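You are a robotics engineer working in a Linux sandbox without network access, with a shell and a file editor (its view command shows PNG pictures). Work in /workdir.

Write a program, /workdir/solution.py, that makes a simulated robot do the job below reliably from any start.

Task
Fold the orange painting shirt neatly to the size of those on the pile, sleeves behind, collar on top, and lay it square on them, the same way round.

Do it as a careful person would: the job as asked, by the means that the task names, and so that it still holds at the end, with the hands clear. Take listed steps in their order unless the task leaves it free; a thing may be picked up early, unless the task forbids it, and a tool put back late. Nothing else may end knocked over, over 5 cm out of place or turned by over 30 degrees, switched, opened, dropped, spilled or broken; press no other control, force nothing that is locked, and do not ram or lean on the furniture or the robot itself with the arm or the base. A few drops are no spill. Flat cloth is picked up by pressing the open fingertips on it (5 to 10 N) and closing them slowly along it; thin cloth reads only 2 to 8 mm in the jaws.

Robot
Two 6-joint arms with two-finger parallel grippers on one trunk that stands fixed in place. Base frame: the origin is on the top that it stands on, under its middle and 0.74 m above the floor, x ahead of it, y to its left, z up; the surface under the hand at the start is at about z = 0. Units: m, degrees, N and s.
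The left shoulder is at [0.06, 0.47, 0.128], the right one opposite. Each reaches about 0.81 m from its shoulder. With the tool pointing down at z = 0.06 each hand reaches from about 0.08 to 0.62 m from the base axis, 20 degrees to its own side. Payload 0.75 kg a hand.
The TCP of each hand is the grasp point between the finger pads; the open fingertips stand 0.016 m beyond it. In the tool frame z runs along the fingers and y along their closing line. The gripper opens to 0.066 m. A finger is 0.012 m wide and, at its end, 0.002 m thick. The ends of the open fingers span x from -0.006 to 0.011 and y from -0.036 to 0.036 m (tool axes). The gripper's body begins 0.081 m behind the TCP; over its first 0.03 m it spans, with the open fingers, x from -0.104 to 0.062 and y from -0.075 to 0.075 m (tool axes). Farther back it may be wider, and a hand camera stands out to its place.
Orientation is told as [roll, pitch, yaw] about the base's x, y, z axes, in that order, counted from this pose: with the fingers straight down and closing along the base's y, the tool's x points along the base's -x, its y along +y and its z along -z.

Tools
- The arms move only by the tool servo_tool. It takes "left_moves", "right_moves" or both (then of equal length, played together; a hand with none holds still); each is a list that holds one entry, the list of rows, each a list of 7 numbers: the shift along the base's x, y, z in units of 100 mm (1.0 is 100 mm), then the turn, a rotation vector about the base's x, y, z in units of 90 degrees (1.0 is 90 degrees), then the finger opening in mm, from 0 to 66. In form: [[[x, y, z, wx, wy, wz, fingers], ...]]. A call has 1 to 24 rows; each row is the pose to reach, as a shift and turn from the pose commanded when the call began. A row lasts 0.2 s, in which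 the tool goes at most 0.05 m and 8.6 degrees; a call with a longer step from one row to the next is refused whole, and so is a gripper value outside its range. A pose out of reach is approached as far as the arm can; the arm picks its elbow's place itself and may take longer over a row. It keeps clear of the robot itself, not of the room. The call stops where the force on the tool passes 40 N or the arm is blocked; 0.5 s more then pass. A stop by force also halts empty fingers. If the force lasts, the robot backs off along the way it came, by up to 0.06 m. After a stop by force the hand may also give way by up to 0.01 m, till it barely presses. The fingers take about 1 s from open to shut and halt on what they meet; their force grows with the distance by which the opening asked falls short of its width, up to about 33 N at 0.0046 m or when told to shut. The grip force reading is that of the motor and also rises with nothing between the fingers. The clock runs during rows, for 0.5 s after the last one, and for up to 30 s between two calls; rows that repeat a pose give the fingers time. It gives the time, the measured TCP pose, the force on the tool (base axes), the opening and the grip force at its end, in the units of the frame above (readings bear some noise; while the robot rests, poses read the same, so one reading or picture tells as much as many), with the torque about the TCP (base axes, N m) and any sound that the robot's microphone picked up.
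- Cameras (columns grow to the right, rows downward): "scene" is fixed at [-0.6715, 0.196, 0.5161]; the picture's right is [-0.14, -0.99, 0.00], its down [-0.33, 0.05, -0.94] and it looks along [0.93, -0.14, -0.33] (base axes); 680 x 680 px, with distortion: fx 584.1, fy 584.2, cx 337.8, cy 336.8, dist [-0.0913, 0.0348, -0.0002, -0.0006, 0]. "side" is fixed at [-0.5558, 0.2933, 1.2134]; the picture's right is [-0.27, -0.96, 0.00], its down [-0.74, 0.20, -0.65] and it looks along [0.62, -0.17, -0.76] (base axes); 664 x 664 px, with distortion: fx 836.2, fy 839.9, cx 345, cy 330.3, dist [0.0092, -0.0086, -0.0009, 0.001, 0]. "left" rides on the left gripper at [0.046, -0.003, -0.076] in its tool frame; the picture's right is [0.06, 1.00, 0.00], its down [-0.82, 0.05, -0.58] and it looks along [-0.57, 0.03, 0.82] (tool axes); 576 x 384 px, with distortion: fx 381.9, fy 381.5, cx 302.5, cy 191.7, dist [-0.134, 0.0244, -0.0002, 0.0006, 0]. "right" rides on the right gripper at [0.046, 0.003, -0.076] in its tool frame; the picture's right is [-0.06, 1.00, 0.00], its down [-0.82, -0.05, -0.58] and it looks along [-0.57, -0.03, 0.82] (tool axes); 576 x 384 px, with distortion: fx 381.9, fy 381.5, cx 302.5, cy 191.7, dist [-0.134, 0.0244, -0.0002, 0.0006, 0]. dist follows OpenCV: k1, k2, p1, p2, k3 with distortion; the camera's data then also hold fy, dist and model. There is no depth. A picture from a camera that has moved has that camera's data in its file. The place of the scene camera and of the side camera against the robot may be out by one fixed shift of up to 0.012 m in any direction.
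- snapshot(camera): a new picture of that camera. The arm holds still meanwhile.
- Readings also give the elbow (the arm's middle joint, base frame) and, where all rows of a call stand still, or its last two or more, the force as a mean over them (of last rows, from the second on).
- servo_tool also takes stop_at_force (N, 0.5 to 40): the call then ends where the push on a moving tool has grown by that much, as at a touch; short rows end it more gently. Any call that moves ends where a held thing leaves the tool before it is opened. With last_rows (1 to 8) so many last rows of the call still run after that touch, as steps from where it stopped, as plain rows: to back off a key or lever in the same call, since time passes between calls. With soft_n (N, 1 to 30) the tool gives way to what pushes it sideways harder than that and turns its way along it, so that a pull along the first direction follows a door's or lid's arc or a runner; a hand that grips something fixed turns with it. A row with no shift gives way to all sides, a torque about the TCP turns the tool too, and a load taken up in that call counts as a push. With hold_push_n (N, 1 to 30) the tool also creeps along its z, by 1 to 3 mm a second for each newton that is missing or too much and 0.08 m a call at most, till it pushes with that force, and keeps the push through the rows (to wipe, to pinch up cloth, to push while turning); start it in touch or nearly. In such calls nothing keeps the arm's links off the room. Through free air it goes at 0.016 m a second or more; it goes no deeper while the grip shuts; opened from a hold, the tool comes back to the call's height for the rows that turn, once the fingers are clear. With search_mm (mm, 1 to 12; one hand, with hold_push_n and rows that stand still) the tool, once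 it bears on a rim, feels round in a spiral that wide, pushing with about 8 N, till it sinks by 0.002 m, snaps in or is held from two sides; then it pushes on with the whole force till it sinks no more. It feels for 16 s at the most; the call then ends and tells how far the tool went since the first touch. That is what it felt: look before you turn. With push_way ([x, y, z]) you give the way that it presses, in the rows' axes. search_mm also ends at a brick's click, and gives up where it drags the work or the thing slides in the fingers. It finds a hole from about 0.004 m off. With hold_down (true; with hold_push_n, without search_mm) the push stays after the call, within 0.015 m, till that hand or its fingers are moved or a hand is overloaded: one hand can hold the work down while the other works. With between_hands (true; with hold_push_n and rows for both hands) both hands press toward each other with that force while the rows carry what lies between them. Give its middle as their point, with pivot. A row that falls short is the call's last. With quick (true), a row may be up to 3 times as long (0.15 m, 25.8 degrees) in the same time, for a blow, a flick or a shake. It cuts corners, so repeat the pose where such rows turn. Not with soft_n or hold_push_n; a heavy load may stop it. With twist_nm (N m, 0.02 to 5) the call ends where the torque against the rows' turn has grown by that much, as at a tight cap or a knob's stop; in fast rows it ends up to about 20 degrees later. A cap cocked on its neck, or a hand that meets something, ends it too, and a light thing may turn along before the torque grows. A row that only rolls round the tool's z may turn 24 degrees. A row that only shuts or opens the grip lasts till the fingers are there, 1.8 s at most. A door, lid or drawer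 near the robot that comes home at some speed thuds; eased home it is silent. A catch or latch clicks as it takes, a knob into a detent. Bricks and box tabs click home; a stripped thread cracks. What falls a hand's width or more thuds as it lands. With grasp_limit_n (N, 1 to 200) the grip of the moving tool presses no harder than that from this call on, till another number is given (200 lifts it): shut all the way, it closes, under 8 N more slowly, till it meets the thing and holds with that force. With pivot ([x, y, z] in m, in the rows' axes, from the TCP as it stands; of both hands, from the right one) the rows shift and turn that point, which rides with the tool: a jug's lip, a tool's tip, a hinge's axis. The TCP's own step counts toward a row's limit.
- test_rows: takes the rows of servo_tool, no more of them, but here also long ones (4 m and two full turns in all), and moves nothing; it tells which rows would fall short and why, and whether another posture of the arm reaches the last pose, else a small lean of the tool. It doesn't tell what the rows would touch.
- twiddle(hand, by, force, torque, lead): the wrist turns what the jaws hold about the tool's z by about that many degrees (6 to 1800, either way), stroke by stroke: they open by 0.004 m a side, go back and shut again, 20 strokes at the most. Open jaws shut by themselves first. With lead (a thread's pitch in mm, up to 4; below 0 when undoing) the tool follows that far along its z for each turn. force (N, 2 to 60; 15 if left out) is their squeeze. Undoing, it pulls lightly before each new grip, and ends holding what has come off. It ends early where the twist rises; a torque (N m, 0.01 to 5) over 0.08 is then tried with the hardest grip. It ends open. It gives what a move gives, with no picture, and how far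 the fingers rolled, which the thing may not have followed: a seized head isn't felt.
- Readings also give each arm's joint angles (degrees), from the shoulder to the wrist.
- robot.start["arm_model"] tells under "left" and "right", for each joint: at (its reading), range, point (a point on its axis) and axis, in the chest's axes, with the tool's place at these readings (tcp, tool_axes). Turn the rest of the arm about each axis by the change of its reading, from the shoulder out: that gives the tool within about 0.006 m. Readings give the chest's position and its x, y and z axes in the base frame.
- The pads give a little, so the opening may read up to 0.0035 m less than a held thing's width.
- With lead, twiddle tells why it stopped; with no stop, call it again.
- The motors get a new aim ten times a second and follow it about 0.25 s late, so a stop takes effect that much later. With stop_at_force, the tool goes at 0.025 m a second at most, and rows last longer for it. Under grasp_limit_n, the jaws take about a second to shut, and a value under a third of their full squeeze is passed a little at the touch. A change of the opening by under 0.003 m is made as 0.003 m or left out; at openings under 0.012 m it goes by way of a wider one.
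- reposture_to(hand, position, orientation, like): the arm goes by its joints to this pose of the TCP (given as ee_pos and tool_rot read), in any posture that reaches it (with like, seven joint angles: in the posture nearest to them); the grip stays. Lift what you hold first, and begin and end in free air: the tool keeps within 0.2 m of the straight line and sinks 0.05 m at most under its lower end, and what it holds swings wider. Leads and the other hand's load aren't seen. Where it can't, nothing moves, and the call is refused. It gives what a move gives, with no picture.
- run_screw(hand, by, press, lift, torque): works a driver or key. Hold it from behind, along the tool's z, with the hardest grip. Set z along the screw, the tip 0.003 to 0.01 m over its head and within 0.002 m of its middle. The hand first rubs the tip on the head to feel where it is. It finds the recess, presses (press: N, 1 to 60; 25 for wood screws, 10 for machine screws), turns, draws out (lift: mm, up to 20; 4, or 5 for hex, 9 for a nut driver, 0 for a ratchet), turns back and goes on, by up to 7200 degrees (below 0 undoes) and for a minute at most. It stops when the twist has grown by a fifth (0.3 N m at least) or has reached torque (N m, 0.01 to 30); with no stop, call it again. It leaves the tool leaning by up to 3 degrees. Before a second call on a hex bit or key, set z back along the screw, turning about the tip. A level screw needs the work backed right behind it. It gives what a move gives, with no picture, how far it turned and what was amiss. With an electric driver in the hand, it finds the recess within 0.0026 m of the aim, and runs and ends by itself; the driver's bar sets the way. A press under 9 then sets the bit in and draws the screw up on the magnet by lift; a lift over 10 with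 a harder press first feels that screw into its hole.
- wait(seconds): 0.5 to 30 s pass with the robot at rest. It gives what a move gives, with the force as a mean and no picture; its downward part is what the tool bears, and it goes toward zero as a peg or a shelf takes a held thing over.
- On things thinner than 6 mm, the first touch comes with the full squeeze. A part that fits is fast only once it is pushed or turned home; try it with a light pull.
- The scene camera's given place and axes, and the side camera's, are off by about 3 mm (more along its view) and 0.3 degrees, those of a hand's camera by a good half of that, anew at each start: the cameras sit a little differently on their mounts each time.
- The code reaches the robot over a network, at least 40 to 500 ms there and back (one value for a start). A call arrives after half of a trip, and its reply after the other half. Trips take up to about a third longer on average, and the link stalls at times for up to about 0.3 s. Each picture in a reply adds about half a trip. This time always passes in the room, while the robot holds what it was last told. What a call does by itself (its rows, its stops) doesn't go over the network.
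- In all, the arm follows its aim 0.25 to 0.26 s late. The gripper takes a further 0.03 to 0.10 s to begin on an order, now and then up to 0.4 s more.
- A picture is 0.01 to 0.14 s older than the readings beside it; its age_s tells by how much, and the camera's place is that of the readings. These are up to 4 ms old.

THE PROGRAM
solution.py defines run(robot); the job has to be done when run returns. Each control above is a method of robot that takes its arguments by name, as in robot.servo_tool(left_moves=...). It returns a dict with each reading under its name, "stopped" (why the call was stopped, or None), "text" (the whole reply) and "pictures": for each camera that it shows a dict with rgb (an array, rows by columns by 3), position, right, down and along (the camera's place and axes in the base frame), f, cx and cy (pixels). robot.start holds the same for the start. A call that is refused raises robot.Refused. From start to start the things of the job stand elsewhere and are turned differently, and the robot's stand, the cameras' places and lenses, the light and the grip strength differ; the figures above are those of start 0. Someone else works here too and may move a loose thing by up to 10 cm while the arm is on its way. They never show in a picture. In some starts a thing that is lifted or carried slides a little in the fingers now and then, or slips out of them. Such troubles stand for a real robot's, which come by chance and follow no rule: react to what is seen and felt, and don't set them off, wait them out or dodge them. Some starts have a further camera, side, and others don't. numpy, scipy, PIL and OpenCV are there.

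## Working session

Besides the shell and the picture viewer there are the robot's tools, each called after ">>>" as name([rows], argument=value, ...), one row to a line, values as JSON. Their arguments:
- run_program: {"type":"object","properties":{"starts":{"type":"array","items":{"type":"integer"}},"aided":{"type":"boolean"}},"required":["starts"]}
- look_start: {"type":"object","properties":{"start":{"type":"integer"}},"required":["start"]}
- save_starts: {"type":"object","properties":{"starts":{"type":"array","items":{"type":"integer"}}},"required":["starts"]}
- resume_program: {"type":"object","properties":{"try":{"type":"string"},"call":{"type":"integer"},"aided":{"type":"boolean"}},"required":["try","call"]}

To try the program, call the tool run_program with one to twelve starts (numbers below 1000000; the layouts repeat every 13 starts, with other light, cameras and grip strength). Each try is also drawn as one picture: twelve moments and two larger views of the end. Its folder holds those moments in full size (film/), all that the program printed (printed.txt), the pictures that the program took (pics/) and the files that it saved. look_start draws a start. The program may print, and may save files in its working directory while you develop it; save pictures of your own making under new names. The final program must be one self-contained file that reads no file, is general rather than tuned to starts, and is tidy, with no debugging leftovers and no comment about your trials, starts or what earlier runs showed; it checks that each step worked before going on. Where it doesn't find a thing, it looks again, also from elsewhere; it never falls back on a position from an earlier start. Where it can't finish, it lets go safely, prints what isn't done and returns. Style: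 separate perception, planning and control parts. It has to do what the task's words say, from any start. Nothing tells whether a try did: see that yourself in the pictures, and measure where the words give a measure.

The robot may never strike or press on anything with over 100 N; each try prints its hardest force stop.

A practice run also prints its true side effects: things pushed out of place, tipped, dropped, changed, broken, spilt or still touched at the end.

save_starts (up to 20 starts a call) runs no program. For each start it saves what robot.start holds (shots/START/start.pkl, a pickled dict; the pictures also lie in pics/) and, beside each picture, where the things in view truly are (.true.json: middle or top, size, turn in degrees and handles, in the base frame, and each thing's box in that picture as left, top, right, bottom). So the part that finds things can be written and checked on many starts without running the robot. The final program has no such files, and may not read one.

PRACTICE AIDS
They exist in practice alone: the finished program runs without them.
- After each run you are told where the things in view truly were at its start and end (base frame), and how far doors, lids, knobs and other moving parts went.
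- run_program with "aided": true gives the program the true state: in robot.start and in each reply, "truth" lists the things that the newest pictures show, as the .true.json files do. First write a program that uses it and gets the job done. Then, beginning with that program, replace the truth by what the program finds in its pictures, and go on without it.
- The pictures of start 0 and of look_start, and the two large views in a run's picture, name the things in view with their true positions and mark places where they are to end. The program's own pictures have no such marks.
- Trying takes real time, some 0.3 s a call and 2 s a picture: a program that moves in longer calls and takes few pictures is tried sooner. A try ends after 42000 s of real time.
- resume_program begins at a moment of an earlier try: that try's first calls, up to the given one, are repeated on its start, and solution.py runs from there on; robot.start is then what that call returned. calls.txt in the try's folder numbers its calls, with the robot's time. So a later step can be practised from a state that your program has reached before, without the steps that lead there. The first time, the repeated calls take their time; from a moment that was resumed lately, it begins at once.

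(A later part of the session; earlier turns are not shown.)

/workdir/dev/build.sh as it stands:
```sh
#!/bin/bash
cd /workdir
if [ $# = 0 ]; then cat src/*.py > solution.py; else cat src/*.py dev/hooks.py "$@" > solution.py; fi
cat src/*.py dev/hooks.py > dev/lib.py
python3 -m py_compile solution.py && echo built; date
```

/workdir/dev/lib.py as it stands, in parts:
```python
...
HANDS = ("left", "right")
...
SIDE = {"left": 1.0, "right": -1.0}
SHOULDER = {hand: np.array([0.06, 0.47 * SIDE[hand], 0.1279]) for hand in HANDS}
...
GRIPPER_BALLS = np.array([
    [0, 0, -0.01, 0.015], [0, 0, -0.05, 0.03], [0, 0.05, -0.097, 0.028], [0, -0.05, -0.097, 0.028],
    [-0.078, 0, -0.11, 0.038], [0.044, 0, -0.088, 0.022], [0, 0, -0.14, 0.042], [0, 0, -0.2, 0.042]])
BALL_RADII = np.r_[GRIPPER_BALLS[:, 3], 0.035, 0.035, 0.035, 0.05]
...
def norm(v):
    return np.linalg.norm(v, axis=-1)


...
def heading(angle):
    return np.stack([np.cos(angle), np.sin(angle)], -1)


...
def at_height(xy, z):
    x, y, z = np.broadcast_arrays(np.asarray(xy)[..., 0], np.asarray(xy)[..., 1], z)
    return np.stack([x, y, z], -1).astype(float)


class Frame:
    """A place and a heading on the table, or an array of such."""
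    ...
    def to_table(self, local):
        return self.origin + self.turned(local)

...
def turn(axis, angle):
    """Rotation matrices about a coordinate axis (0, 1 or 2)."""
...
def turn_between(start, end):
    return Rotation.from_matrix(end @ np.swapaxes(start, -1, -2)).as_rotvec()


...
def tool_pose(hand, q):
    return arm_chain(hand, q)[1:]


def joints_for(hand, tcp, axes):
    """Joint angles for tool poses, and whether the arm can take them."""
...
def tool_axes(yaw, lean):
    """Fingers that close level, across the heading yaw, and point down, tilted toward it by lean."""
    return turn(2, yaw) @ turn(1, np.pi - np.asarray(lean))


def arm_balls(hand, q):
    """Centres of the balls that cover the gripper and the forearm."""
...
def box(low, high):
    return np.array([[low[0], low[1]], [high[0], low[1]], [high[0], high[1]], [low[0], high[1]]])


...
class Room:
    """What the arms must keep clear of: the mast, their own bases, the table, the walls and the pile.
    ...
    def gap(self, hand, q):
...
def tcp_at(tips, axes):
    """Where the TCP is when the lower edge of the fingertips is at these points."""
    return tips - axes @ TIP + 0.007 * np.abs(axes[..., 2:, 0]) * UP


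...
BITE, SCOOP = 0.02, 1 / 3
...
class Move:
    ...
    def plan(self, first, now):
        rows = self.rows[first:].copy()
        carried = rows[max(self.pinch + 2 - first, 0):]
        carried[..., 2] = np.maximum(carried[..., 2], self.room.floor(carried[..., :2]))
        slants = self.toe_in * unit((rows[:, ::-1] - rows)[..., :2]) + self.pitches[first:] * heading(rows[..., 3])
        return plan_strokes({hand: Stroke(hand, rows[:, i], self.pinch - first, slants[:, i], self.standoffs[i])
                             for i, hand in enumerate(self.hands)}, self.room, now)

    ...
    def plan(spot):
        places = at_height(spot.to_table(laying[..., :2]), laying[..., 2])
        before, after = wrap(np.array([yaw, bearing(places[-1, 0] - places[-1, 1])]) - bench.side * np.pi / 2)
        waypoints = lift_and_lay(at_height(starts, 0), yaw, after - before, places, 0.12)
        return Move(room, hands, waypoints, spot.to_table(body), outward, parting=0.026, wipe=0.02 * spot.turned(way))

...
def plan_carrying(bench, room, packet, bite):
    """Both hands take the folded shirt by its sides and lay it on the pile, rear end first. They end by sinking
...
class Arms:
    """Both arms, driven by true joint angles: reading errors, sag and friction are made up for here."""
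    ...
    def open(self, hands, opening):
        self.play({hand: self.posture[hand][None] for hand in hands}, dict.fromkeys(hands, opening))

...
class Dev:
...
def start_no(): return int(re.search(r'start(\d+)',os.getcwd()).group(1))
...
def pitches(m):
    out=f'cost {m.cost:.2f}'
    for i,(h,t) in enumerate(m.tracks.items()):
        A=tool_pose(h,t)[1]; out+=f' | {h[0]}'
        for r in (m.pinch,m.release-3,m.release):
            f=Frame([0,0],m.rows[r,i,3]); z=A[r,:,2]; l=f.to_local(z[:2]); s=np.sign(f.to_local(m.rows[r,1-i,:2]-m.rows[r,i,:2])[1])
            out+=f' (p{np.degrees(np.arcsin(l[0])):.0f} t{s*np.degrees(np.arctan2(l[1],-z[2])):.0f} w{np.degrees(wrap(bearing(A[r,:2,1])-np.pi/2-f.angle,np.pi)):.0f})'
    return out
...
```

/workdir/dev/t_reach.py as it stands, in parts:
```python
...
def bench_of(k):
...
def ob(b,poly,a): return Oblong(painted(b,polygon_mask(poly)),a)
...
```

```bash
cd /workdir/dev; cat > t26.py <<'E'
from t_reach import *
import itertools
def packet_at(b,x,a):
    f=Frame([x,.02*b.side*-1],a); f=Frame(f.to_table([-.15,0]),a)
    p=ob(b,f.to_table(box([0,-.094],[.235,.094])),a); p.handles=np.array([[.148,-.092],[.148,.092]]); return p
def carry(b,room,p,toe,nose,wipe=.025):
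    lib.NOSE_UP=nose; lib.TOE_IN=toe
    old=lib.cheapest; lib.cheapest=lambda plan,o: plan(wipe,toe)
    try: return plan_carrying(b,room,p,BITE)
    finally: lib.cheapest=old
if __name__=='__main__':
  for k in map(int,sys.argv[1:]):
    b=bench_of(k); room=Room(*b.walls,b.pile)
    for x,nose,toe in itertools.product((.2,.25),(0,.4),((.3,.3),(.4,.4),(.55,.1))):
        m=carry(b,room,packet_at(b,x,np.radians(-90*b.side-(10 if k in(5,12) else 5))),np.array(toe)[:,None],nose)
        print(k,x,nose,toe,m and pitches(m))
E
export OMP_NUM_THREADS=1; ./py t26.py 5 6 > /tmp/a.txt & ./py t26.py 12 1 > /tmp/b.txt; wait; cat /tmp/a.txt /tmp/b.txt
```

```text
5 0.2 0 (0.3, 0.3) cost 2.79 | r (p-17 t17 w-0) (p-20 t40 w8) (p-9 t28 w3) | l (p5 t17 w0) (p20 t13 w-11) (p39 t-13 w-34)
5 0.2 0 (0.4, 0.4) cost 3.95 | r (p-18 t23 w-0) (p-22 t43 w8) (p-12 t31 w2) | l (p0 t23 w-0) (p35 t8 w-21) (p43 t-14 w-35)
5 0.2 0 (0.55, 0.1) cost 3.22 | r (p-15 t30 w-5) (p-18 t47 w7) (p-7 t34 w1) | l (p5 t6 w0) (p-20 t6 w0) (p-31 t6 w0)
5 0.2 0.4 (0.3, 0.3) cost 2.68 | r (p-17 t17 w-0) (p-9 t50 w2) (p3 t39 w-1) | l (p5 t17 w-0) (p-8 t16 w4) (p-23 t8 w13)
5 0.2 0.4 (0.4, 0.4) cost 4.19 | r (p-18 t23 w-0) (p-6 t53 w0) (p5 t42 w-3) | l (p-5 t23 w-0) (p64 t-0 w-16) (p57 t-32 w-38)
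5 0.2 0.4 (0.55, 0.1) cost 3.38 | r (p-15 t30 w-5) (p-2 t57 w-11) (p9 t46 w-5) | l (p0 t6 w0) (p-2 t5 w2) (p-18 t-1 w9)
5 0.25 0 (0.3, 0.3) cost 2.16 | r (p-5 t17 w-0) (p-20 t40 w8) (p-9 t28 w3) | l (p1 t17 w0) (p20 t13 w-11) (p39 t-13 w-34)
5 0.25 0 (0.4, 0.4) cost 3.32 | r (p-5 t23 w-0) (p-22 t43 w8) (p-12 t31 w2) | l (p-4 t23 w-0) (p35 t8 w-21) (p43 t-14 w-35)
5 0.25 0 (0.55, 0.1) cost 2.93 | r (p-8 t32 w-0) (p-18 t47 w7) (p-7 t34 w1) | l (p5 t6 w0) (p-20 t6 w0) (p-31 t6 w0)
5 0.25 0.4 (0.3, 0.3) cost 3.60 | r (p-5 t17 w-0) (p-9 t50 w2) (p3 t39 w-1) | l (p-27 t17 w0) (p-8 t16 w4) (p-23 t8 w13)
5 0.25 0.4 (0.4, 0.4) cost 3.61 | r (p-0 t23 w-0) (p-6 t53 w0) (p5 t42 w-3) | l (p-10 t23 w-0) (p64 t-0 w-16) (p57 t-32 w-38)
5 0.25 0.4 (0.55, 0.1) cost 3.13 | r (p-10 t32 w-0) (p-2 t57 w-11) (p9 t46 w-5) | l (p-0 t6 w0) (p-2 t5 w2) (p-18 t-1 w9)
6 0.2 0 (0.3, 0.3) cost 2.88 | r (p-22 t17 w-0) (p-12 t42 w4) (p-9 t33 w1) | l (p10 t17 w0) (p7 t17 w0) (p20 t17 w0)
6 0.2 0 (0.4, 0.4) cost 3.72 | r (p-22 t23 w-0) (p-11 t43 w3) (p-8 t34 w1) | l (p0 t23 w0) (p10 t23 w0) (p25 t23 w0)
6 0.2 0 (0.55, 0.1) cost 3.36 | r (p-20 t30 w-5) (p-8 t43 w2) (p-6 t34 w0) | l (p5 t6 w0) (p5 t6 w0) (p10 t6 w0)
6 0.2 0.4 (0.3, 0.3) cost 2.76 | r (p-22 t17 w-0) (p6 t49 w-7) (p11 t39 w-7) | l (p5 t17 w-0) (p23 t18 w4) (p24 t18 w4)
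6 0.2 0.4 (0.4, 0.4) cost 3.80 | r (p-22 t23 w-0) (p8 t49 w-9) (p12 t40 w-8) | l (p-5 t23 w0) (p22 t24 w5) (p27 t25 w5)
6 0.2 0.4 (0.55, 0.1) cost 3.43 | r (p-20 t30 w-5) (p10 t51 w-10) (p14 t41 w-9) | l (p-5 t6 w0) (p18 t6 w1) (p18 t6 w1)
6 0.25 0 (0.3, 0.3) cost 1.68 | r (p-5 t17 w-0) (p-12 t42 w4) (p-9 t33 w1) | l (p5 t17 w0) (p7 t17 w0) (p20 t17 w0)
6 0.25 0 (0.4, 0.4) cost 2.67 | r (p-5 t23 w-0) (p-11 t43 w3) (p-8 t34 w1) | l (p-0 t23 w0) (p10 t23 w0) (p25 t23 w0)
6 0.25 0 (0.55, 0.1) cost 2.94 | r (p-13 t32 w-0) (p-8 t43 w2) (p-6 t34 w0) | l (p5 t6 w0) (p5 t6 w0) (p10 t6 w0)
6 0.25 0.4 (0.3, 0.3) cost 2.61 | r (p-0 t17 w-0) (p11 t49 w-7) (p16 t40 w-7) | l (p-22 t17 w0) (p23 t18 w4) (p24 t18 w4)
6 0.25 0.4 (0.4, 0.4) cost 2.72 | r (p-5 t23 w-0) (p8 t49 w-9) (p12 t40 w-8) | l (p-5 t23 w0) (p22 t24 w5) (p27 t25 w5)
6 0.25 0.4 (0.55, 0.1) cost 2.99 | r (p-13 t32 w-0) (p10 t51 w-10) (p14 t41 w-9) | l (p-5 t6 w0) (p18 t6 w1) (p18 t6 w1)
12 0.2 0 (0.3, 0.3) cost 2.41 | r (p-17 t17 w-0) (p-14 t31 w3) (p-3 t20 w0) | l (p5 t17 w0) (p-5 t17 w-0) (p-18 t19 w-7)
12 0.2 0 (0.4, 0.4) cost 3.92 | r (p-18 t23 w-0) (p-7 t33 w2) (p-0 t23 w-0) | l (p0 t23 w-0) (p36 t9 w-20) (p56 t-18 w-25)
12 0.2 0 (0.55, 0.1) cost 3.10 | r (p-15 t30 w-5) (p-3 t36 w1) (p-0 t32 w-0) | l (p5 t6 w0) (p-0 t6 w0) (p-11 t6 w0)
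12 0.2 0.4 (0.3, 0.3) cost 2.93 | r (p-17 t17 w-0) (p5 t41 w-2) (p14 t31 w-4) | l (p5 t17 w-0) (p70 t-20 w-16) (p61 t-25 w-27)
12 0.2 0.4 (0.4, 0.4) cost 4.09 | r (p-18 t23 w-0) (p7 t44 w-4) (p16 t33 w-5) | l (p-5 t23 w-0) (p69 t-10 w-16) (p60 t-20 w-30)
12 0.2 0.4 (0.55, 0.1) cost 3.16 | r (p-15 t30 w-5) (p11 t47 w-7) (p20 t36 w-7) | l (p0 t6 w0) (p3 t6 w1) (p-12 t5 w1)
12 0.25 0 (0.3, 0.3) cost 2.75 | r (p-0 t17 w-0) (p-9 t31 w3) (p-2 t20 w0) | l (p-22 t17 w-0) (p-10 t17 w-0) (p-23 t20 w-7)
12 0.25 0 (0.4, 0.4) cost 3.23 | r (p-0 t23 w-0) (p-7 t33 w2) (p-0 t23 w-0) | l (p-4 t23 w-0) (p36 t9 w-20) (p56 t-18 w-25)
12 0.25 0 (0.55, 0.1) cost 2.80 | r (p-8 t32 w-0) (p-3 t36 w1) (p-0 t32 w-0) | l (p5 t6 w0) (p-0 t6 w0) (p-11 t6 w0)
12 0.25 0.4 (0.3, 0.3) cost 3.25 | r (p-0 t17 w-0) (p5 t41 w-2) (p14 t31 w-4) | l (p-22 t17 w-0) (p51 t-1 w-23) (p58 t-24 w-30)
12 0.25 0.4 (0.4, 0.4) cost 3.50 | r (p-0 t23 w-0) (p7 t44 w-4) (p16 t33 w-5) | l (p-10 t23 w-0) (p69 t-10 w-16) (p60 t-20 w-30)
12 0.25 0.4 (0.55, 0.1) cost 3.35 | r (p-8 t32 w-0) (p11 t47 w-7) (p20 t36 w-7) | l (p-15 t6 w0) (p3 t6 w1) (p-12 t5 w1)
1 0.2 0 (0.3, 0.3) cost 4.78 | l (p-3 t17 w-0) (p5 t35 w-2) (p6 t35 w-2) | r (p-28 t6 w21) (p-36 t15 w3) (p-53 t1 w13)
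1 0.2 0 (0.4, 0.4) cost 5.43 | l (p-1 t23 w-0) (p-2 t36 w-1) (p-1 t35 w-2) | r (p-28 t6 w31) (p-33 t18 w8) (p-54 t5 w13)
1 0.2 0 (0.55, 0.1) cost 5.38 | l (p4 t32 w-0) (p-4 t36 w-1) (p-3 t36 w-1) | r (p-28 t0 w10) (p-25 t5 w1) (p-38 t-4 w12)
1 0.2 0.4 (0.3, 0.3) cost 4.54 | l (p-4 t17 w-0) (p15 t30 w-7) (p16 t28 w-7) | r (p-24 t6 w23) (p-14 t14 w6) (p-39 t-0 w15)
1 0.2 0.4 (0.4, 0.4) cost 5.38 | l (p-1 t23 w-0) (p14 t31 w-7) (p14 t29 w-7) | r (p-26 t7 w31) (p-18 t14 w14) (p-43 t1 w17)
1 0.2 0.4 (0.55, 0.1) cost 4.85 | l (p4 t32 w-0) (p12 t32 w-7) (p12 t32 w-7) | r (p-23 t6 w0) (p-12 t5 w2) (p-35 t-8 w12)
1 0.25 0 (0.3, 0.3) cost 5.13 | l (p4 t17 w-0) (p5 t35 w-2) (p6 t35 w-2) | r (p-30 t6 w20) (p-36 t15 w3) (p-53 t1 w13)
1 0.25 0 (0.4, 0.4) cost 5.65 | l (p8 t23 w-0) (p3 t36 w-1) (p4 t36 w-2) | r (p-27 t10 w26) (p-33 t18 w8) (p-54 t5 w13)
1 0.25 0 (0.55, 0.1) cost 5.81 | l (p13 t32 w-0) (p-4 t36 w-1) (p-3 t36 w-1) | r (p-26 t2 w7) (p-25 t5 w1) (p-38 t-4 w12)
1 0.25 0.4 (0.3, 0.3) cost 5.22 | l (p4 t17 w-0) (p15 t30 w-7) (p16 t28 w-7) | r (p-30 t6 w20) (p-18 t14 w6) (p-39 t-1 w15)
1 0.25 0.4 (0.4, 0.4) cost 5.72 | l (p8 t23 w-0) (p14 t31 w-7) (p14 t29 w-7) | r (p-27 t10 w26) (p-18 t14 w14) (p-43 t1 w17)
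1 0.25 0.4 (0.55, 0.1) cost 4.42 | l (p13 t32 w-0) (p12 t32 w-7) (p12 t32 w-7) | r (p-10 t6 w0) (p-12 t5 w2) (p-35 t-8 w12)
```

```bash
cd /workdir/dev; grep -l test_rows *.py; cat t_body.py | head -60; grep -h "^PITCH" ../runs/023_start{79,83,84,80}/log.txt | cut -c1-130; grep -h "fell short\|would meet" ../runs/02[0-3]_*/log.txt | cut -c1-330 | tail -12
```

```text
x7.py
from t_reach import *
import pickle,re
out=sum((pickle.load(open(f,'rb')) for f in sorted(glob.glob('../runs/019_*/map.pkl'))),[])
X=[];Y=[]
for i,(h,Q,t) in enumerate(out):
    m=re.search(r'short: row ([\d, ]+) \(row (\d+): (.*?); short by (\S+) m',t)
    if m and 'body' not in m[3]: continue
    first=int(m[2]) if m else 99
    for k,q in enumerate(Q):
        if k+1<=first and k>5:
            p,A=tool_pose(h,q); X.append((p-SHOULDER[h]*[1,1,0],A,q,h)); Y.append(k+1==first)
Y=np.array(Y); P=np.array([x[0] for x in X]); A=np.array([x[1] for x in X]); print(len(Y),Y.sum())


room=Room(); G=np.array([room.gap(x[3],x[2]) for x in X]); print(np.sort(G[Y])[-12:],(G[~Y]<0).sum())
PITCH cost 4.77 | l (p-16 t11 w0) (p19 t30 w-8) (p20 t27 w-7) | r (p28 t7 w-8) (p-10 t10 w3) (p-24 t2 w11)
PITCH cost 6.01 | l (p-15 t23 w0) (p16 t31 w-8) (p16 t29 w-7) | r (p-25 t8 w31) (p-11 t15 w14) (p-33 t5 w17)
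PITCH cost 4.67 | l (p-17 t11 w0) (p19 t29 w-8) (p19 t26 w-7) | r (p-30 t13 w-3) (p-11 t10 w3) (p-28 t-1 w13)
PITCH cost 4.53 | l (p-10 t11 w0) (p19 t29 w-8) (p20 t26 w-7) | r (p-30 t13 w-3) (p-10 t10 w3) (p-24 t0 w13)
PITCH cost 4.88 | r (p-23 t23 w-0) (p-5 t54 w-7) (p7 t43 w-4) | l (p-10 t23 w-0) (p70 t-10 w-15) (p59 t-33 w-37)
PITCH cost 4.07 | r (p-18 t23 w-0) (p9 t49 w-6) (p17 t39 w-7) | l (p-10 t23 w0) (p-6 t16 w15) (p-19 t-4 w31)
PITCH cost 2.47 | r (p-23 t11 w-0) (p2 t42 w-4) (p11 t31 w-5) | l (p5 t11 w-0) (p-6 t10 w3) (p-24 t2 w11)
PITCH cost 3.23 | r (p-26 t11 w0) (p1 t44 w-3) (p9 t33 w-5) | l (p10 t11 w0) (p-11 t10 w3) (p-28 t1 w11)
PITCH cost 2.87 | r (p-24 t4 w-16) (p3 t47 w-8) (p8 t37 w-7) | l (p10 t11 w0) (p21 t12 w3) (p21 t12 w3)
PITCH cost 4.84 | r (p-31 t6 w-28) (p10 t50 w-10) (p15 t41 w-9) | l (p5 t23 w0) (p25 t25 w5) (p25 t25 w5)
PITCH cost 10.22 | r (p29 t5 w31) (p12 t55 w-10) (p19 t44 w-10) | l (p-33 t36 w-20) (p20 t24 w5) (p22 t24 w5)
PITCH cost 1.92 | r (p-22 t11 w-0) (p8 t45 w-7) (p13 t36 w-7) | l (p-0 t11 w-0) (p26 t12 w3) (p26 t12 w3)
PITCH cost 4.16 | r (p-25 t23 w-0) (p11 t49 w-10) (p16 t39 w-9) | l (p-5 t23 w0) (p25 t25 w5) (p30 t25 w5)
PITCH cost 4.46 | r (p-28 t19 w-8) (p10 t50 w-11) (p15 t41 w-9) | l (p-5 t23 w0) (p25 t25 w5) (p30 t25 w5)
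PITCH cost 2.78 | r (p-8 t23 w-0) (p-5 t36 w0) (p-4 t31 w-0) | l (p-3 t23 w0) (p2 t23 w0) (p15 t23 w0)
PITCH cost 2.75 | r (p-8 t23 w-0) (p-5 t37 w0) (p-4 t33 w-0) | l (p-0 t23 w0) (p2 t23 w0) (p15 t23 w0)
#211 t=414.9 r=2098 r n=2 tip [0.099 0.    0.016] err [0. 0. 0.] q [ 88  53  46  -7 108  10] F [-0.1, 0.7, 2.4] w 60.0 0.1  ["right hand out of reach, approached as far as the arm can: row 2 (row 2: the arm would meet the robot's body; short by 0.005 m and 0.0 degrees)"]
LETGO <run_path>.Trouble: a move was cut short (it fell short)
#176 t=349.0 r=2059 r n=2 tip [0.093 0.008 0.029] err [0. 0. 0.] q [ 88  49  50  -4 103  19] F [0.5, 0.4, 1.5] w 60.0 0.1  ["right hand out of reach, approached as far as the arm can: row 2 (row 2: the arm would meet the robot's body; short by 0.016 m and 1.0 degrees)"]
#176 t=349.0 r=2059 l n=2 tip [ 0.244 -0.002  0.007] err [0. 0. 0.] q [ 66  50  52   6  93 -28] F [0.3, -1.5, 7.0] w 59.2 0.0  ["right hand out of reach, approached as far as the arm can: row 2 (row 2: the arm would meet the robot's body; short by 0.016 m and 1.0 degrees)"]
LETGO <run_path>.Trouble: a move was cut short (it fell short)
#186 t=366.8 r=2094 r n=2 tip [ 0.096 -0.001  0.016] err [0. 0. 0.] q [ 88  56  42  -5 112  33] F [-0.9, -6.8, 0.3] w 60.0 0.0  ["right hand out of reach, approached as far as the arm can: row 2 (row 2: the arm would meet the robot's body; short by 0.004 m and 0.0 degrees)"]
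#186 t=366.8 r=2094 l n=2 tip [ 0.238 -0.017  0.013] err [0. 0. 0.] q [ 63  54  45  17  97 -32] F [2.6, -1.5, 9.0] w 59.2 0.0  ["right hand out of reach, approached as far as the arm can: row 2 (row 2: the arm would meet the robot's body; short by 0.004 m and 0.0 degrees)"]
LETGO <run_path>.Trouble: a move was cut short (it fell short)
#190 t=371.4 r=2134 r n=18 tip [0.095 0.001 0.015] err [0. 0. 0.] q [ 88  57  41  -5 112  33] F [-0.5, -7.8, -0.6] w 60.0 0.0  ["right hand out of reach, approached as far as the arm can: row 1 (row 1: the arm would meet the robot's body; short by 0.018 m and 16.0 degrees)"]
#628 t=1245.0 r=8251 r n=2 tip [0.112 0.015 0.018] err [0. 0. 0.] q [ 91  57  40 -18 110  11] F [0.4, 1.0, 0.4] w 60.0 0.0  ["right hand out of reach, approached as far as the arm can: row 2 (row 2: the arm would meet the robot's body; short by 0.004 m and 0.0 degrees)"]
#628 t=1245.0 r=8251 l n=2 tip [ 0.26  -0.007  0.014] err [0. 0. 0.] q [ 59  46  59  21  85 -41] F [0.9, -1.2, 1.0] w 60.0 0.1  ["right hand out of reach, approached as far as the arm can: row 2 (row 2: the arm would meet the robot's body; short by 0.004 m and 0.0 degrees)"]
LETGO <run_path>.Trouble: a move was cut short (it fell short)
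```

```bash
cd /workdir/dev; cat > t27.py <<'E'
import sys,glob,re,numpy as np,ast
for D in sorted(glob.glob(f'/workdir/runs/{int(sys.argv[1]):03d}_start*/')):
    k=int(re.search(r'start(\d+)',D).group(1)); L=open(D+'log.txt').read().split('\n')
    for i,l in enumerate(L):
        if not l.startswith('MOVE carrying'): continue
        seg=L[i+1:i+70]; j=next((n for n,x in enumerate(seg) if x.startswith('held')),None)
        if j is None or 'True' not in seg[j]: continue
        P=np.array(re.findall(r'p(-?\d+) t(-?\d+) w(-?\d+)',seg[0]),int).reshape(2,3,3)
        pk=[x for x in L[:i] if x.startswith('PACKET')][-1]; Ln=float(re.search(r' L (\S+)',pk).group(1))
        A=[(np.array(ast.literal_eval(x[4:].split(' neck')[0])).mean(0),np.array(ast.literal_eval(x.split('neck ')[1].split(' C')[0]))[0]) for x in seg[:j] if x.startswith('AIR')]
        no=next(re.match(r'#(\d+)',x).group(1) for x in seg[j:] if ' view ' in x)
        print(k,no,'L',Ln,'rel pitch',P[:,1,0]-P[:,0,0],P[:,2,0]-P[:,0,0],'toe',P[:,2,1]-P[:,0,1],'neck-hands',*[(n-h)[::2].round().astype(int) for h,n in A[1:]])
E
./py t27.py 23
```

```text
78 501 L 0.229 rel pitch [32 44] [32 44] toe [2 3] neck-hands [67 13] [66 12] [67  3]
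79 237 L 0.232 rel pitch [31 14] [31 -8] toe [ 6 -3] neck-hands [ 76 -10] [ 70 -20] [ 68 -27]
79 385 L 0.23 rel pitch [36 19] [36  2] toe [ 15 -14] neck-hands [ 74 -18] [ 68 -27] [ 60 -37]
79 563 L 0.226 rel pitch [29 20] [30  6] toe [ 15 -13] neck-hands [70  2] [70  3] [67 -3]
80 296 L 0.226 rel pitch [3 5] [ 4 18] toe [8 0] neck-hands [ 66 -26] [ 66 -28] [ 66 -24]
80 555 L 0.217 rel pitch [3 2] [ 4 15] toe [10  0] neck-hands [ 53 -40] [ 54 -39] [ 58 -34]
81 239 L 0.225 rel pitch [-20  55] [-16  56] toe [ 40 -14] neck-hands [46 10] [50  5] [51  4]
81 473 L 0.218 rel pitch [-25  19] [-22  19] toe [28 12] neck-hands [48 -4] [52 -6] [ 52 -12]
82 173 L 0.222 rel pitch [49 40] [55 39] toe [21  7] neck-hands [60 18] [55 26] [52 30]
82 368 L 0.221 rel pitch [55 40] [61 35] toe [22  6] neck-hands [62 26] [60 24] [56 32]
82 514 L 0.218 rel pitch [53 30] [59 27] toe [19  5] neck-hands [54 10] [53 12] [50 14]
83 184 L 0.232 rel pitch [18 80] [30 69] toe [ 20 -56] neck-hands [69  0] [60  6] [54  4]
83 371 L 0.235 rel pitch [27  4] [35 -9] toe [ 16 -27] neck-hands [ 58 -54] [ 52 -58] [ 32 -42]
83 619 L 0.229 rel pitch [ 27 -21] [ 35 -38] toe [ 22 -10] neck-hands [ 64 -44] [ 57 -42] [ 36 -38]
84 213 L 0.233 rel pitch [-17  53] [-10  55] toe [ 39 -12] neck-hands [ 50 -58] [ 58 -54] [ 51 -36]
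84 460 L 0.239 rel pitch [30 26] [35 26] toe [25  1] neck-hands [ 79 -28] [ 76 -27] [ 74 -28]
84 655 L 0.219 rel pitch [38 30] [43 35] toe [22  2] neck-hands [83  2] [83 -1] [82 -6]
85 485 L 0.24 rel pitch [35 34] [36 33] toe [11  1] neck-hands [ 68 -17] [ 63 -26] [ 58 -30]
86 229 L 0.229 rel pitch [23 53] [26 58] toe [34 -2] neck-hands [58 19] [57 24] [56 22]
86 495 L 0.224 rel pitch [21 58] [24 63] toe [34 -2] neck-hands [60 14] [56 17] [59 10]
87 366 L 0.233 rel pitch [40 35] [43 27] toe [37 -2] neck-hands [80  3] [79  0] [76 -3]
88 221 L 0.222 rel pitch [ 1 -9] [  6 -14] toe [18 -2] neck-hands [ 59 -55] [ 64 -54] [ 64 -47]
88 425 L 0.231 rel pitch [2 9] [6 0] toe [17 -5] neck-hands [ 68 -44] [ 72 -40] [ 72 -42]
90 215 L 0.232 rel pitch [-2  0] [ 5 -2] toe [0 5] neck-hands [ 60 -45] [ 68 -36] [ 68 -36]
```

```bash
cd /workdir/dev; cat x7.py | head -60; cat >> t_body.py <<'E'
B=np.array([arm_balls(x[3],x[2])-SHOULDER[x[3]]*[1,1,0] for x in X]); R=norm(B[...,:2])-BALL_RADII; Z=B[...,2]
for j in range(9):
    print(j,[ (round(z,2),int(1e3*R[~Y,j][(Z[~Y,j]>=z)&(Z[~Y,j]<z+.03)].min(initial=.999))) for z in np.arange(0.01,.3,.03)])
E
./py t_body.py
```

```text
def run(robot):
    arms=Arms(robot); out=[]; rng=np.random.default_rng(start_no())
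    global NEAREST_REACH
    NEAREST_REACH=.12
    def test(hand,q):
        o,A=arms.order[hand]; Q=np.linspace(arms.posture[hand],q,13)[1:]
        tcp,axes=tool_pose(hand,Q)
        rows=np.column_stack([10*(tcp-o),turn_between(A,axes)/(np.pi/2),np.full(len(Q),32)])
        try: t=robot.test_rows(**{hand+'_moves':[rows.tolist()]})['text']
        except robot.Refused as e: t='REFUSED '+str(e)
        out.append((hand,Q,t))
    q0=np.radians([-41,9,142,28,78,-163])
    if start_no()==0:
        test('left',q0)
        for j in range(6):
            for d in (-20,-8,-3,3,8,20): test('left',q0+np.radians(d)*np.eye(6)[j])
    while len(out)<400:
        hand=HANDS[rng.integers(2)]
        tip=at_height(SHOULDER[hand][:2]+rng.uniform(.12,.24)*heading(SIDE[hand]*rng.uniform(-1.8,.5)),rng.choice([0,0,.04,.1]))
        axes=turn(2,rng.uniform(0,7))@turn(1,rng.uniform(0,1))@tool_axes(rng.uniform(0,7),0)
        q,ok=joints_for(hand,tcp_at(tip,axes),axes)
        if ok and arms.room.gap(hand,q)>-.015: test(hand,q)
    pickle.dump(out,open('map.pkl','wb'))
4390 74
[-0.0087 -0.0076 -0.0075 -0.0062 -0.0052 -0.0038 -0.0037 -0.0034 -0.0033  0.0019  0.003   0.0075] 248
0 [(np.float64(0.01), 122), (np.float64(0.04), 129), (np.float64(0.07), 121), (np.float64(0.1), 103), (np.float64(0.13), 118), (np.float64(0.16), 141), (np.float64(0.19), 166), (np.float64(0.22), 999), (np.float64(0.25), 999), (np.float64(0.28), 999)]
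1 [(np.float64(0.01), 146), (np.float64(0.04), 123), (np.float64(0.07), 125), (np.float64(0.1), 125), (np.float64(0.13), 114), (np.float64(0.16), 85), (np.float64(0.19), 116), (np.float64(0.22), 151), (np.float64(0.25), 999), (np.float64(0.28), 999)]
2 [(np.float64(0.01), 165), (np.float64(0.04), 127), (np.float64(0.07), 115), (np.float64(0.1), 105), (np.float64(0.13), 104), (np.float64(0.16), 109), (np.float64(0.19), 34), (np.float64(0.22), 49), (np.float64(0.25), 85), (np.float64(0.28), 143)]
3 [(np.float64(0.01), 160), (np.float64(0.04), 151), (np.float64(0.07), 107), (np.float64(0.1), 107), (np.float64(0.13), 101), (np.float64(0.16), 109), (np.float64(0.19), 41), (np.float64(0.22), 57), (np.float64(0.25), 90), (np.float64(0.28), 121)]
4 [(np.float64(0.01), 282), (np.float64(0.04), 159), (np.float64(0.07), 108), (np.float64(0.1), 100), (np.float64(0.13), 101), (np.float64(0.16), 104), (np.float64(0.19), 92), (np.float64(0.22), 59), (np.float64(0.25), 101), (np.float64(0.28), 163)]
5 [(np.float64(0.01), 139), (np.float64(0.04), 110), (np.float64(0.07), 100), (np.float64(0.1), 101), (np.float64(0.13), 102), (np.float64(0.16), 110), (np.float64(0.19), 75), (np.float64(0.22), 88), (np.float64(0.25), 114), (np.float64(0.28), 138)]
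6 [(np.float64(0.01), 999), (np.float64(0.04), 999), (np.float64(0.07), 135), (np.float64(0.1), 133), (np.float64(0.13), 110), (np.float64(0.16), 102), (np.float64(0.19), 93), (np.float64(0.22), 101), (np.float64(0.25), 65), (np.float64(0.28), 99)]
7 [(np.float64(0.01), 999), (np.float64(0.04), 999), (np.float64(0.07), 999), (np.float64(0.1), 144), (np.float64(0.13), 132), (np.float64(0.16), 117), (np.float64(0.19), 101), (np.float64(0.22), 75), (np.float64(0.25), 54), (np.float64(0.28), 71)]
8 [(np.float64(0.01), 999), (np.float64(0.04), 999), (np.float64(0.07), 999), (np.float64(0.1), 999), (np.float64(0.13), 999), (np.float64(0.16), 134), (np.float64(0.19), 120), (np.float64(0.22), 90), (np.float64(0.25), 30), (np.float64(0.28), 0)]
```

```bash
cd /workdir/dev; cat > x10.py <<'E'
def run(robot):
    arms=Arms(robot); out=[]; rng=np.random.default_rng(start_no())
    while len(out)<500 and time.time()-Dev.t0<420:
        hand=HANDS[rng.integers(2)]; mast=rng.random()<.4; w=rng.choice([4,26,44,60])
        c=np.zeros(2) if mast else SHOULDER[hand][:2]
        u=heading(SIDE[hand]*(rng.uniform(-.7,1.9) if mast else rng.uniform(-2.0,-.2)))
        tips=at_height(c+(np.linspace(.16,.05,17) if mast else np.linspace(.22,.10,17))[:,None]*u,rng.choice([0,0,.03,.055,.055,.09,.13]))
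        d=rng.uniform(0,7); axes=turn(2,d)@turn(1,rng.uniform(0,.8))@turn(2,-d)@tool_axes(rng.uniform(0,7),0)
        Q,ok=joints_for(hand,tcp_at(tips,axes),np.tile(axes,(17,1,1)))
        n=np.argmin(np.r_[ok,False])
        if n<8: continue
        high=joints_for(hand,tcp_at(tips[0]+[0,0,.1]+at_height(.04*u,0),axes),axes)
        if not high[1]: continue
        Q=np.vstack([np.linspace(arms.posture[hand],high[0],7)[1:],Q[:n]])
        o,A=arms.order[hand]; tcp,ax=tool_pose(hand,Q)
        rows=np.column_stack([10*(tcp-o),turn_between(A,ax)/(np.pi/2),np.full(len(Q),w)])
        try: t=robot.test_rows(**{hand+'_moves':[rows.tolist()]})['text']
        except robot.Refused as e: t='REFUSED '+str(e)
        out.append((hand,Q,t,mast,w))
    pickle.dump(out,open('map.pkl','wb')); print(len(out))
E
./build.sh dev/x10.py
```

```text
built
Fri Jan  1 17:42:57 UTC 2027
```

>>> run_program(starts=[0,1,2,3])

```text
start 0: the program ran to its end; ended at 61 s after 500 calls; force stops 0; side effects: none; picture: runs/024_start0/film.png
truly, at the start (base frame, m): orange painting shirt middle [0.197, 0.194, 0.028], its own corners (two of the hem, then the upper outer ends) [[0.133, 0.184, 0.002], [0.195, 0.116, 0.002], [0.234, 0.104, 0.001], [0.123, 0.25, 0.001]], the middle of its top edge [0.297, 0.217, 0.002], 20% lying open; folded orange shirt middle [0.241, -0.158, 0.031], turned -83.0 degrees; folded orange shirt middle [0.253, -0.148, 0.01], turned -86.0 degrees
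truly, at the end (base frame, m): orange painting shirt middle [0.197, 0.194, 0.028], its own corners (two of the hem, then the upper outer ends) [[0.133, 0.184, 0.002], [0.195, 0.116, 0.002], [0.234, 0.104, 0.001], [0.123, 0.25, 0.001]], the middle of its top edge [0.297, 0.217, 0.002], 20% lying open; folded orange shirt middle [0.241, -0.158, 0.031], turned -83.0 degrees; folded orange shirt middle [0.253, -0.148, 0.01], turned -86.0 degrees
500

start 1: the program ran to its end; ended at 98 s after 500 calls; force stops 0; side effects: none; picture: runs/024_start1/film.png
truly, at the start (base frame, m): orange painting shirt middle [0.127, 0.1, 0.028], its own corners (two of the hem, then the upper outer ends) [[0.069, 0.13, 0.002], [0.08, 0.039, 0.002], [0.105, 0.006, 0.001], [0.1, 0.189, 0.001]], the middle of its top edge [0.221, 0.06, 0.002], 21% lying open; folded orange shirt middle [0.136, -0.265, 0.031], turned -100.0 degrees; folded orange shirt middle [0.145, -0.267, 0.01], turned -103.0 degrees
truly, at the end (base frame, m): orange painting shirt middle [0.127, 0.1, 0.028], its own corners (two of the hem, then the upper outer ends) [[0.069, 0.13, 0.002], [0.08, 0.039, 0.002], [0.105, 0.006, 0.001], [0.1, 0.189, 0.001]], the middle of its top edge [0.221, 0.06, 0.002], 21% lying open; folded orange shirt middle [0.136, -0.265, 0.031], turned -100.0 degrees; folded orange shirt middle [0.145, -0.267, 0.01], turned -103.0 degrees
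500

start 2: the program ran to its end; ended at 163 s after 500 calls; force stops 0; side effects: none; picture: runs/024_start2/film.png
truly, at the start (base frame, m): orange painting shirt middle [0.191, -0.222, 0.028], its own corners (two of the hem, then the upper outer ends) [[0.256, -0.231, 0.002], [0.216, -0.148, 0.002], [0.182, -0.126, 0.001], [0.246, -0.297, 0.001]], the middle of its top edge [0.09, -0.215, 0.002], 21% lying open; orange paint pot middle [0.349, 0.74, 0.024], turned -90.0 degrees; folded orange shirt middle [0.21, 0.25, 0.031], turned 77.0 degrees; black paint pot middle [0.275, 0.74, 0.024], turned -90.0 degrees; folded orange shirt middle [0.2, 0.25, 0.01], turned 74.0 degrees; blue paint pot middle [0.201, 0.74, 0.024], turned -90.0 degrees; purple paint pot middle [0.386, 0.81, 0.024], turned -90.0 degrees; yellow paint pot middle [0.238, 0.81, 0.024], turned -90.0 degrees; green paint pot middle [0.127, 0.74, 0.024], turned -90.0 degrees; red paint pot middle [0.164, 0.81, 0.024], turned -90.0 degrees
truly, at the end (base frame, m): orange painting shirt middle [0.191, -0.222, 0.028], its own corners (two of the hem, then the upper outer ends) [[0.256, -0.231, 0.002], [0.216, -0.148, 0.002], [0.182, -0.126, 0.001], [0.246, -0.297, 0.001]], the middle of its top edge [0.09, -0.215, 0.002], 21% lying open; orange paint pot middle [0.349, 0.74, 0.024], turned -90.0 degrees; folded orange shirt middle [0.21, 0.25, 0.031], turned 77.0 degrees; black paint pot middle [0.275, 0.74, 0.024], turned -90.0 degrees; folded orange shirt middle [0.2, 0.25, 0.01], turned 74.0 degrees; blue paint pot middle [0.201, 0.74, 0.024], turned -90.0 degrees; purple paint pot middle [0.386, 0.81, 0.024], turned -90.0 degrees; yellow paint pot middle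 [0.238, 0.81, 0.024], turned -90.0 degrees; green paint pot middle [0.127, 0.74, 0.024], turned -90.0 degrees; red paint pot middle [0.164, 0.81, 0.024], turned -90.0 degrees
500

start 3: the program ran to its end; ended at 130 s after 500 calls; force stops 0; side effects: none; picture: runs/024_start3/film.png
truly, at the start (base frame, m): orange painting shirt middle [0.189, 0.07, 0.028], its own corners (two of the hem, then the upper outer ends) [[0.124, 0.071, 0.002], [0.173, -0.006, 0.002], [0.21, -0.025, 0.001], [0.126, 0.138, 0.001]], the middle of its top edge [0.291, 0.074, 0.002], 20% lying open; folded orange shirt middle [0.29, -0.299, 0.031], turned -64.0 degrees; folded orange shirt middle [0.297, -0.294, 0.01], turned -66.0 degrees; green paint pot middle [0.273, -0.84, 0.024], turned 90.0 degrees
truly, at the end (base frame, m): orange painting shirt middle [0.189, 0.07, 0.028], its own corners (two of the hem, then the upper outer ends) [[0.124, 0.071, 0.002], [0.173, -0.006, 0.002], [0.21, -0.025, 0.001], [0.126, 0.138, 0.001]], the middle of its top edge [0.291, 0.074, 0.002], 20% lying open; folded orange shirt middle [0.29, -0.299, 0.031], turned -64.0 degrees; folded orange shirt middle [0.297, -0.294, 0.01], turned -66.0 degrees; green paint pot middle [0.273, -0.84, 0.024], turned 90.0 degrees
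500
```

```bash
cd /workdir/dev; cat > t_body2.py <<'E'
from t_reach import *
import pickle,re,collections
out=sum((pickle.load(open(f,'rb')) for f in sorted(glob.glob('../runs/024_*/map.pkl'))),[])
why=collections.Counter(); S=[]
for h,Q,t,mast,w in out:
    m=re.search(r'short: row ([\d, ]+) \(row (\d+): (.*?); short by (\S+) m',t)
    why[(mast,m and m[3])]+=1
    first=int(m[2])-1 if m else 99
    if m and ('body' not in m[3] or first<7): 
        if first<7: continue
        S+=[(h,Q[k],mast,w,0) for k in range(6,first)]; continue
    S+=[(h,Q[k],mast,w,int(k==first)) for k in range(6,min(first+1,len(Q)))]
print(why)
H=np.array([s[0] for s in S]); Q=np.array([s[1] for s in S]); M=np.array([s[2] for s in S]); W=np.array([s[3] for s in S]); Y=np.array([s[4] for s in S])>0
B=np.zeros((len(S),12,3)); P=np.zeros((len(S),3)); A=np.zeros((len(S),3,3)); G=np.zeros(len(S))
for h in HANDS:
    i=H==h; B[i]=arm_balls(h,Q[i]); P[i],A[i]=tool_pose(h,Q[i]); G[i]=Room(-1,1).gap(h,Q[i])
SH=np.array([SHOULDER[h] for h in H])*[1,1,0]
pickle.dump((H,Q,M,W,Y,B,P,A,G,SH),open('/tmp/body.pkl','wb'))
if __name__=='__main__':
  for m in (0,1):
    for w in (4,26,44,60): print('mast' if m else 'base',w,'gap at refusal pct',np.percentile(G[Y&(M==m)&(W==w)],[5,25,50,75,95,100]).round(3),(Y&(M==m)&(W==w)).sum())
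  for m in (0,1):
    C=B-(0 if m else SH[:,None]); R=norm(C[...,:2])-BALL_RADII; Z=C[...,2]; ok=~Y&(M==m)
    for j in range(9): print(j,[int(1e3*R[ok,j][(Z[ok,j]>=z)&(Z[ok,j]<z+.02)].min(initial=.999)) for z in np.arange(0.0,.3,.02)])
E
./py t_body2.py
```

```text
Counter({(False, "the arm would meet the robot's body"): 867, (True, "the arm would meet the robot's body"): 527, (False, None): 196, (True, 'joint 6 at its end (1 is at the shoulder)'): 155, (False, 'joint 6 at its end (1 is at the shoulder)'): 145, (True, None): 109, (True, 'the arm is stretched'): 1})
base 4 gap at refusal pct [-0.075 -0.041 -0.03  -0.02  -0.008 -0.005] 201
base 26 gap at refusal pct [-0.073 -0.045 -0.029 -0.02  -0.011 -0.003] 220
base 44 gap at refusal pct [-0.078 -0.05  -0.033 -0.02  -0.011 -0.006] 220
base 60 gap at refusal pct [-0.067 -0.042 -0.029 -0.019 -0.011 -0.006] 213
mast 4 gap at refusal pct [-0.041 -0.035 -0.028 -0.019 -0.007  0.006] 130
mast 26 gap at refusal pct [-0.042 -0.033 -0.026 -0.018 -0.003  0.008] 110
mast 44 gap at refusal pct [-0.043 -0.033 -0.026 -0.018 -0.006 -0.001] 133
mast 60 gap at refusal pct [-0.039 -0.034 -0.026 -0.019 -0.006  0.003] 126
0 [139, 99, 105, 104, 104, 83, 999, 73, 999, 999, 999, 999, 999, 999, 999]
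1 [999, 999, 101, 103, 93, 85, 86, 66, 72, 39, 999, 999, 999, 999, 999]
2 [999, 999, 141, 115, 105, 96, 62, 45, 35, 13, 14, 2, 18, 999, 999]
3 [999, 999, 158, 104, 100, 86, 67, 39, 45, 24, 4, -2, 16, 999, 999]
4 [999, 194, 155, 138, 95, 57, 48, 21, 8, -5, -10, -5, 11, 17, 50]
5 [999, 999, 114, 104, 90, 55, 41, 34, 27, 35, -7, 24, 55, 999, 999]
6 [999, 999, 999, 999, 999, 132, 112, 79, 57, 47, 10, 35, 16, -14, 15]
7 [999, 999, 999, 999, 999, 999, 999, 130, 106, 89, 70, 23, -22, -17, -20]
8 [999, 999, 999, 999, 999, 999, 999, 999, 999, 999, 110, 60, -9, -34, -34]
0 [999, 38, 39, 40, 36, 35, 999, 31, 999, 999, 999, 999, 999, 999, 999]
1 [999, 999, 31, 44, 26, 26, 20, 19, 52, 8, 999, 999, 999, 999, 999]
2 [999, 999, 78, 39, 28, 23, 8, 4, -4, -7, -4, 9, -6, 999, 999]
3 [999, 999, 83, 43, 28, 26, 12, 8, 6, -6, -6, 13, -5, 999, 999]
4 [999, 999, 121, 28, 19, 14, 2, -12, -3, -12, -19, -29, -34, 0, 7]
5 [999, 999, 91, 24, 27, 12, 1, -3, -6, -16, -6, -19, 26, 999, 999]
6 [999, 999, 999, 999, 999, 66, 13, 28, 0, 0, 0, -26, -29, -23, -26]
7 [999, 999, 999, 999, 999, 999, 999, 105, -9, -18, -12, -20, -26, -17, -39]
8 [999, 999, 999, 999, 999, 999, 999, 999, 999, 36, 22, 9, -8, -18, 11]
```

```bash
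cd /workdir/dev; cat > t_body3.py <<'E'
from lib import *
import pickle
np.set_printoptions(precision=4,suppress=True,linewidth=200)
H,Q,M,W,Y,B,P,A,G,SH=pickle.load(open('/tmp/body.pkl','rb'))
i=np.nonzero(Y)[0]; Pm=(P[i]+P[i-1])/2-np.where(M[i,None],0,SH[i]); Am=A[i]; Mm=M[i]; Bm=(B[i]+B[i-1])/2-np.where(M[i,None],0,SH[i])[:,None]
def cyl(C,r,top): 
    d=norm(C[...,:2])-r; h=C[...,2]-top
    return np.hypot(np.maximum(d,0),np.maximum(h,0))+np.minimum(np.maximum(d,h),0)
def balls(p):
    fy,fz,fr=p[:3]
    L=np.vstack([[[0,fy,fz,fr],[0,-fy,fz,fr]],GRIPPER_BALLS[1:]]); return Pm[:,None]+L[:,:3]@np.swapaxes(Am,-1,-2),L[:,3]
def gap(p):
    C,R=balls(p); C=np.concatenate([C,Bm[:,8:]],1); R=np.r_[R,BALL_RADII[8:]]
    base=np.minimum(cyl(C,p[3],p[4]),cyl(C,p[5],p[6]))
    x,y,z=np.moveaxis(C,-1,0)
    mast=np.minimum(cyl(C,p[7],p[8]),np.hypot(x+p[9]*np.clip(z-p[10],0,.5),y)-p[11])
    return np.where(Mm[:,None],mast,base)-R
p0=np.array([.03,0,.015,.1,.06,.05,.16,.05,.05,.3,.08,.04])
r=least_squares(lambda p:gap(p).min(1),p0,loss='soft_l1',f_scale=.004); print(r.x); g=gap(r.x)
for m in (0,1):
    k=Mm==m; print(m,np.percentile(g[k].min(1),[0,1,5,25,50,75,95,99,100]),np.bincount(g[k].argmin(1)))
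    for j in range(10):
        s=k&(g.argmin(1)==j)
        if s.sum()>3: print('  ',j,s.sum(),np.percentile(g[s].min(1),[5,50,95,100]))
k=np.argsort(-g.min(1))[:12]; print(np.c_[Mm[k],g[k].min(1),g[k].argmin(1),Pm[k],np.degrees(Q[i[k]]).round()])
E
./py t_body3.py
```

```text
[ 0.0358 -0.0258  0.0276  0.1068  0.0858  0.0432  0.1655  0.0434  0.0707  0.3901  0.1095  0.0159]
0 [-0.0277 -0.0155 -0.0118 -0.0048 -0.0001  0.006   0.0135  0.0188  0.0224] [333 306  12  45  40  46  71   1]
   0 333 [-0.0112 -0.0003  0.0143  0.0224]
   1 306 [-0.0121 -0.0006  0.0143  0.0195]
   2 12 [-0.0101 -0.0049  0.0052  0.0086]
   3 45 [-0.0035  0.008   0.0166  0.019 ]
   4 40 [-0.0059  0.0061  0.0118  0.0129]
   5 46 [-0.0184 -0.0028  0.01    0.012 ]
   6 71 [-0.0097 -0.0003  0.0093  0.0165]
1 [-0.0181 -0.0154 -0.0102 -0.0034  0.      0.0034  0.0093  0.0126  0.0253] [158 132   2  43  23  75  54   0  12]
   0 158 [-0.0062  0.0005  0.0103  0.0253]
   1 132 [-0.01    0.0006  0.0084  0.0129]
   3 43 [-0.0048  0.0023  0.012   0.0175]
   4 23 [-0.0061  0.0028  0.0089  0.0098]
   5 75 [-0.0103 -0.0016  0.0043  0.01  ]
   6 54 [-0.0132 -0.002   0.0085  0.0093]
   8 12 [-0.0164 -0.0114 -0.0037 -0.003 ]
[[  1.       0.0253   0.       0.0605  -0.0048   0.1055  78.      14.     104.      44.      49.      77.    ]
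 [  0.       0.0224   0.       0.1759  -0.0739   0.0481  59.     -18.     155.     -41.      58.     113.    ]
 [  0.       0.0195   1.      -0.027   -0.1083   0.1064 110.     -27.     143.      -3.      87.      25.    ]
 [  0.       0.0194   1.       0.012   -0.1351   0.1062  87.     -40.     148.      -1.      75.     -46.    ]
 [  0.       0.0193   1.       0.0807   0.1551   0.068   19.     -28.     158.      41.      63.     -31.    ]
 [  0.       0.0191   0.      -0.0006   0.13     0.1046 106.      -7.     135.     -10.      96.      10.    ]
 [  0.       0.0191   0.       0.1236  -0.1215   0.0161  45.     -17.     153.      -0.      46.      40.    ]
 [  0.       0.0191   0.      -0.0483  -0.1327   0.1069 119.     -40.     147.      -7.      74.     107.    ]
 [  0.       0.019    0.      -0.015   -0.1391   0.1062  98.     -41.     148.      -1.      73.     135.    ]
 [  0.       0.019    3.       0.1876  -0.045    0.0696  30.     -43.     162.     -25.      40.     156.    ]
 [  0.       0.0187   0.       0.1403   0.0614   0.0442  29.       7.     133.      -4.      84.     -41.    ]
 [  1.       0.0184   0.       0.079   -0.0022   0.0448  71.      32.      92.      49.      69.      75.    ]]
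```

```bash
cd /workdir/dev; sed -i 's/    while len(out)<500 and time.time()-Dev.t0<420:/    w=[4,26,44,26][start_no()]; robot.servo_tool(left_moves=[[[0,0,0,0,0,0,w]]*2],right_moves=[[[0,0,0,0,0,0,w]]*2])\n    while len(out)<400 and time.time()-Dev.t0<420:/; s/; w=rng.choice(\[4,26,44,60\])//' x10.py; ./build.sh dev/x10.py
```

```text
built
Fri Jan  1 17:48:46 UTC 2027
```

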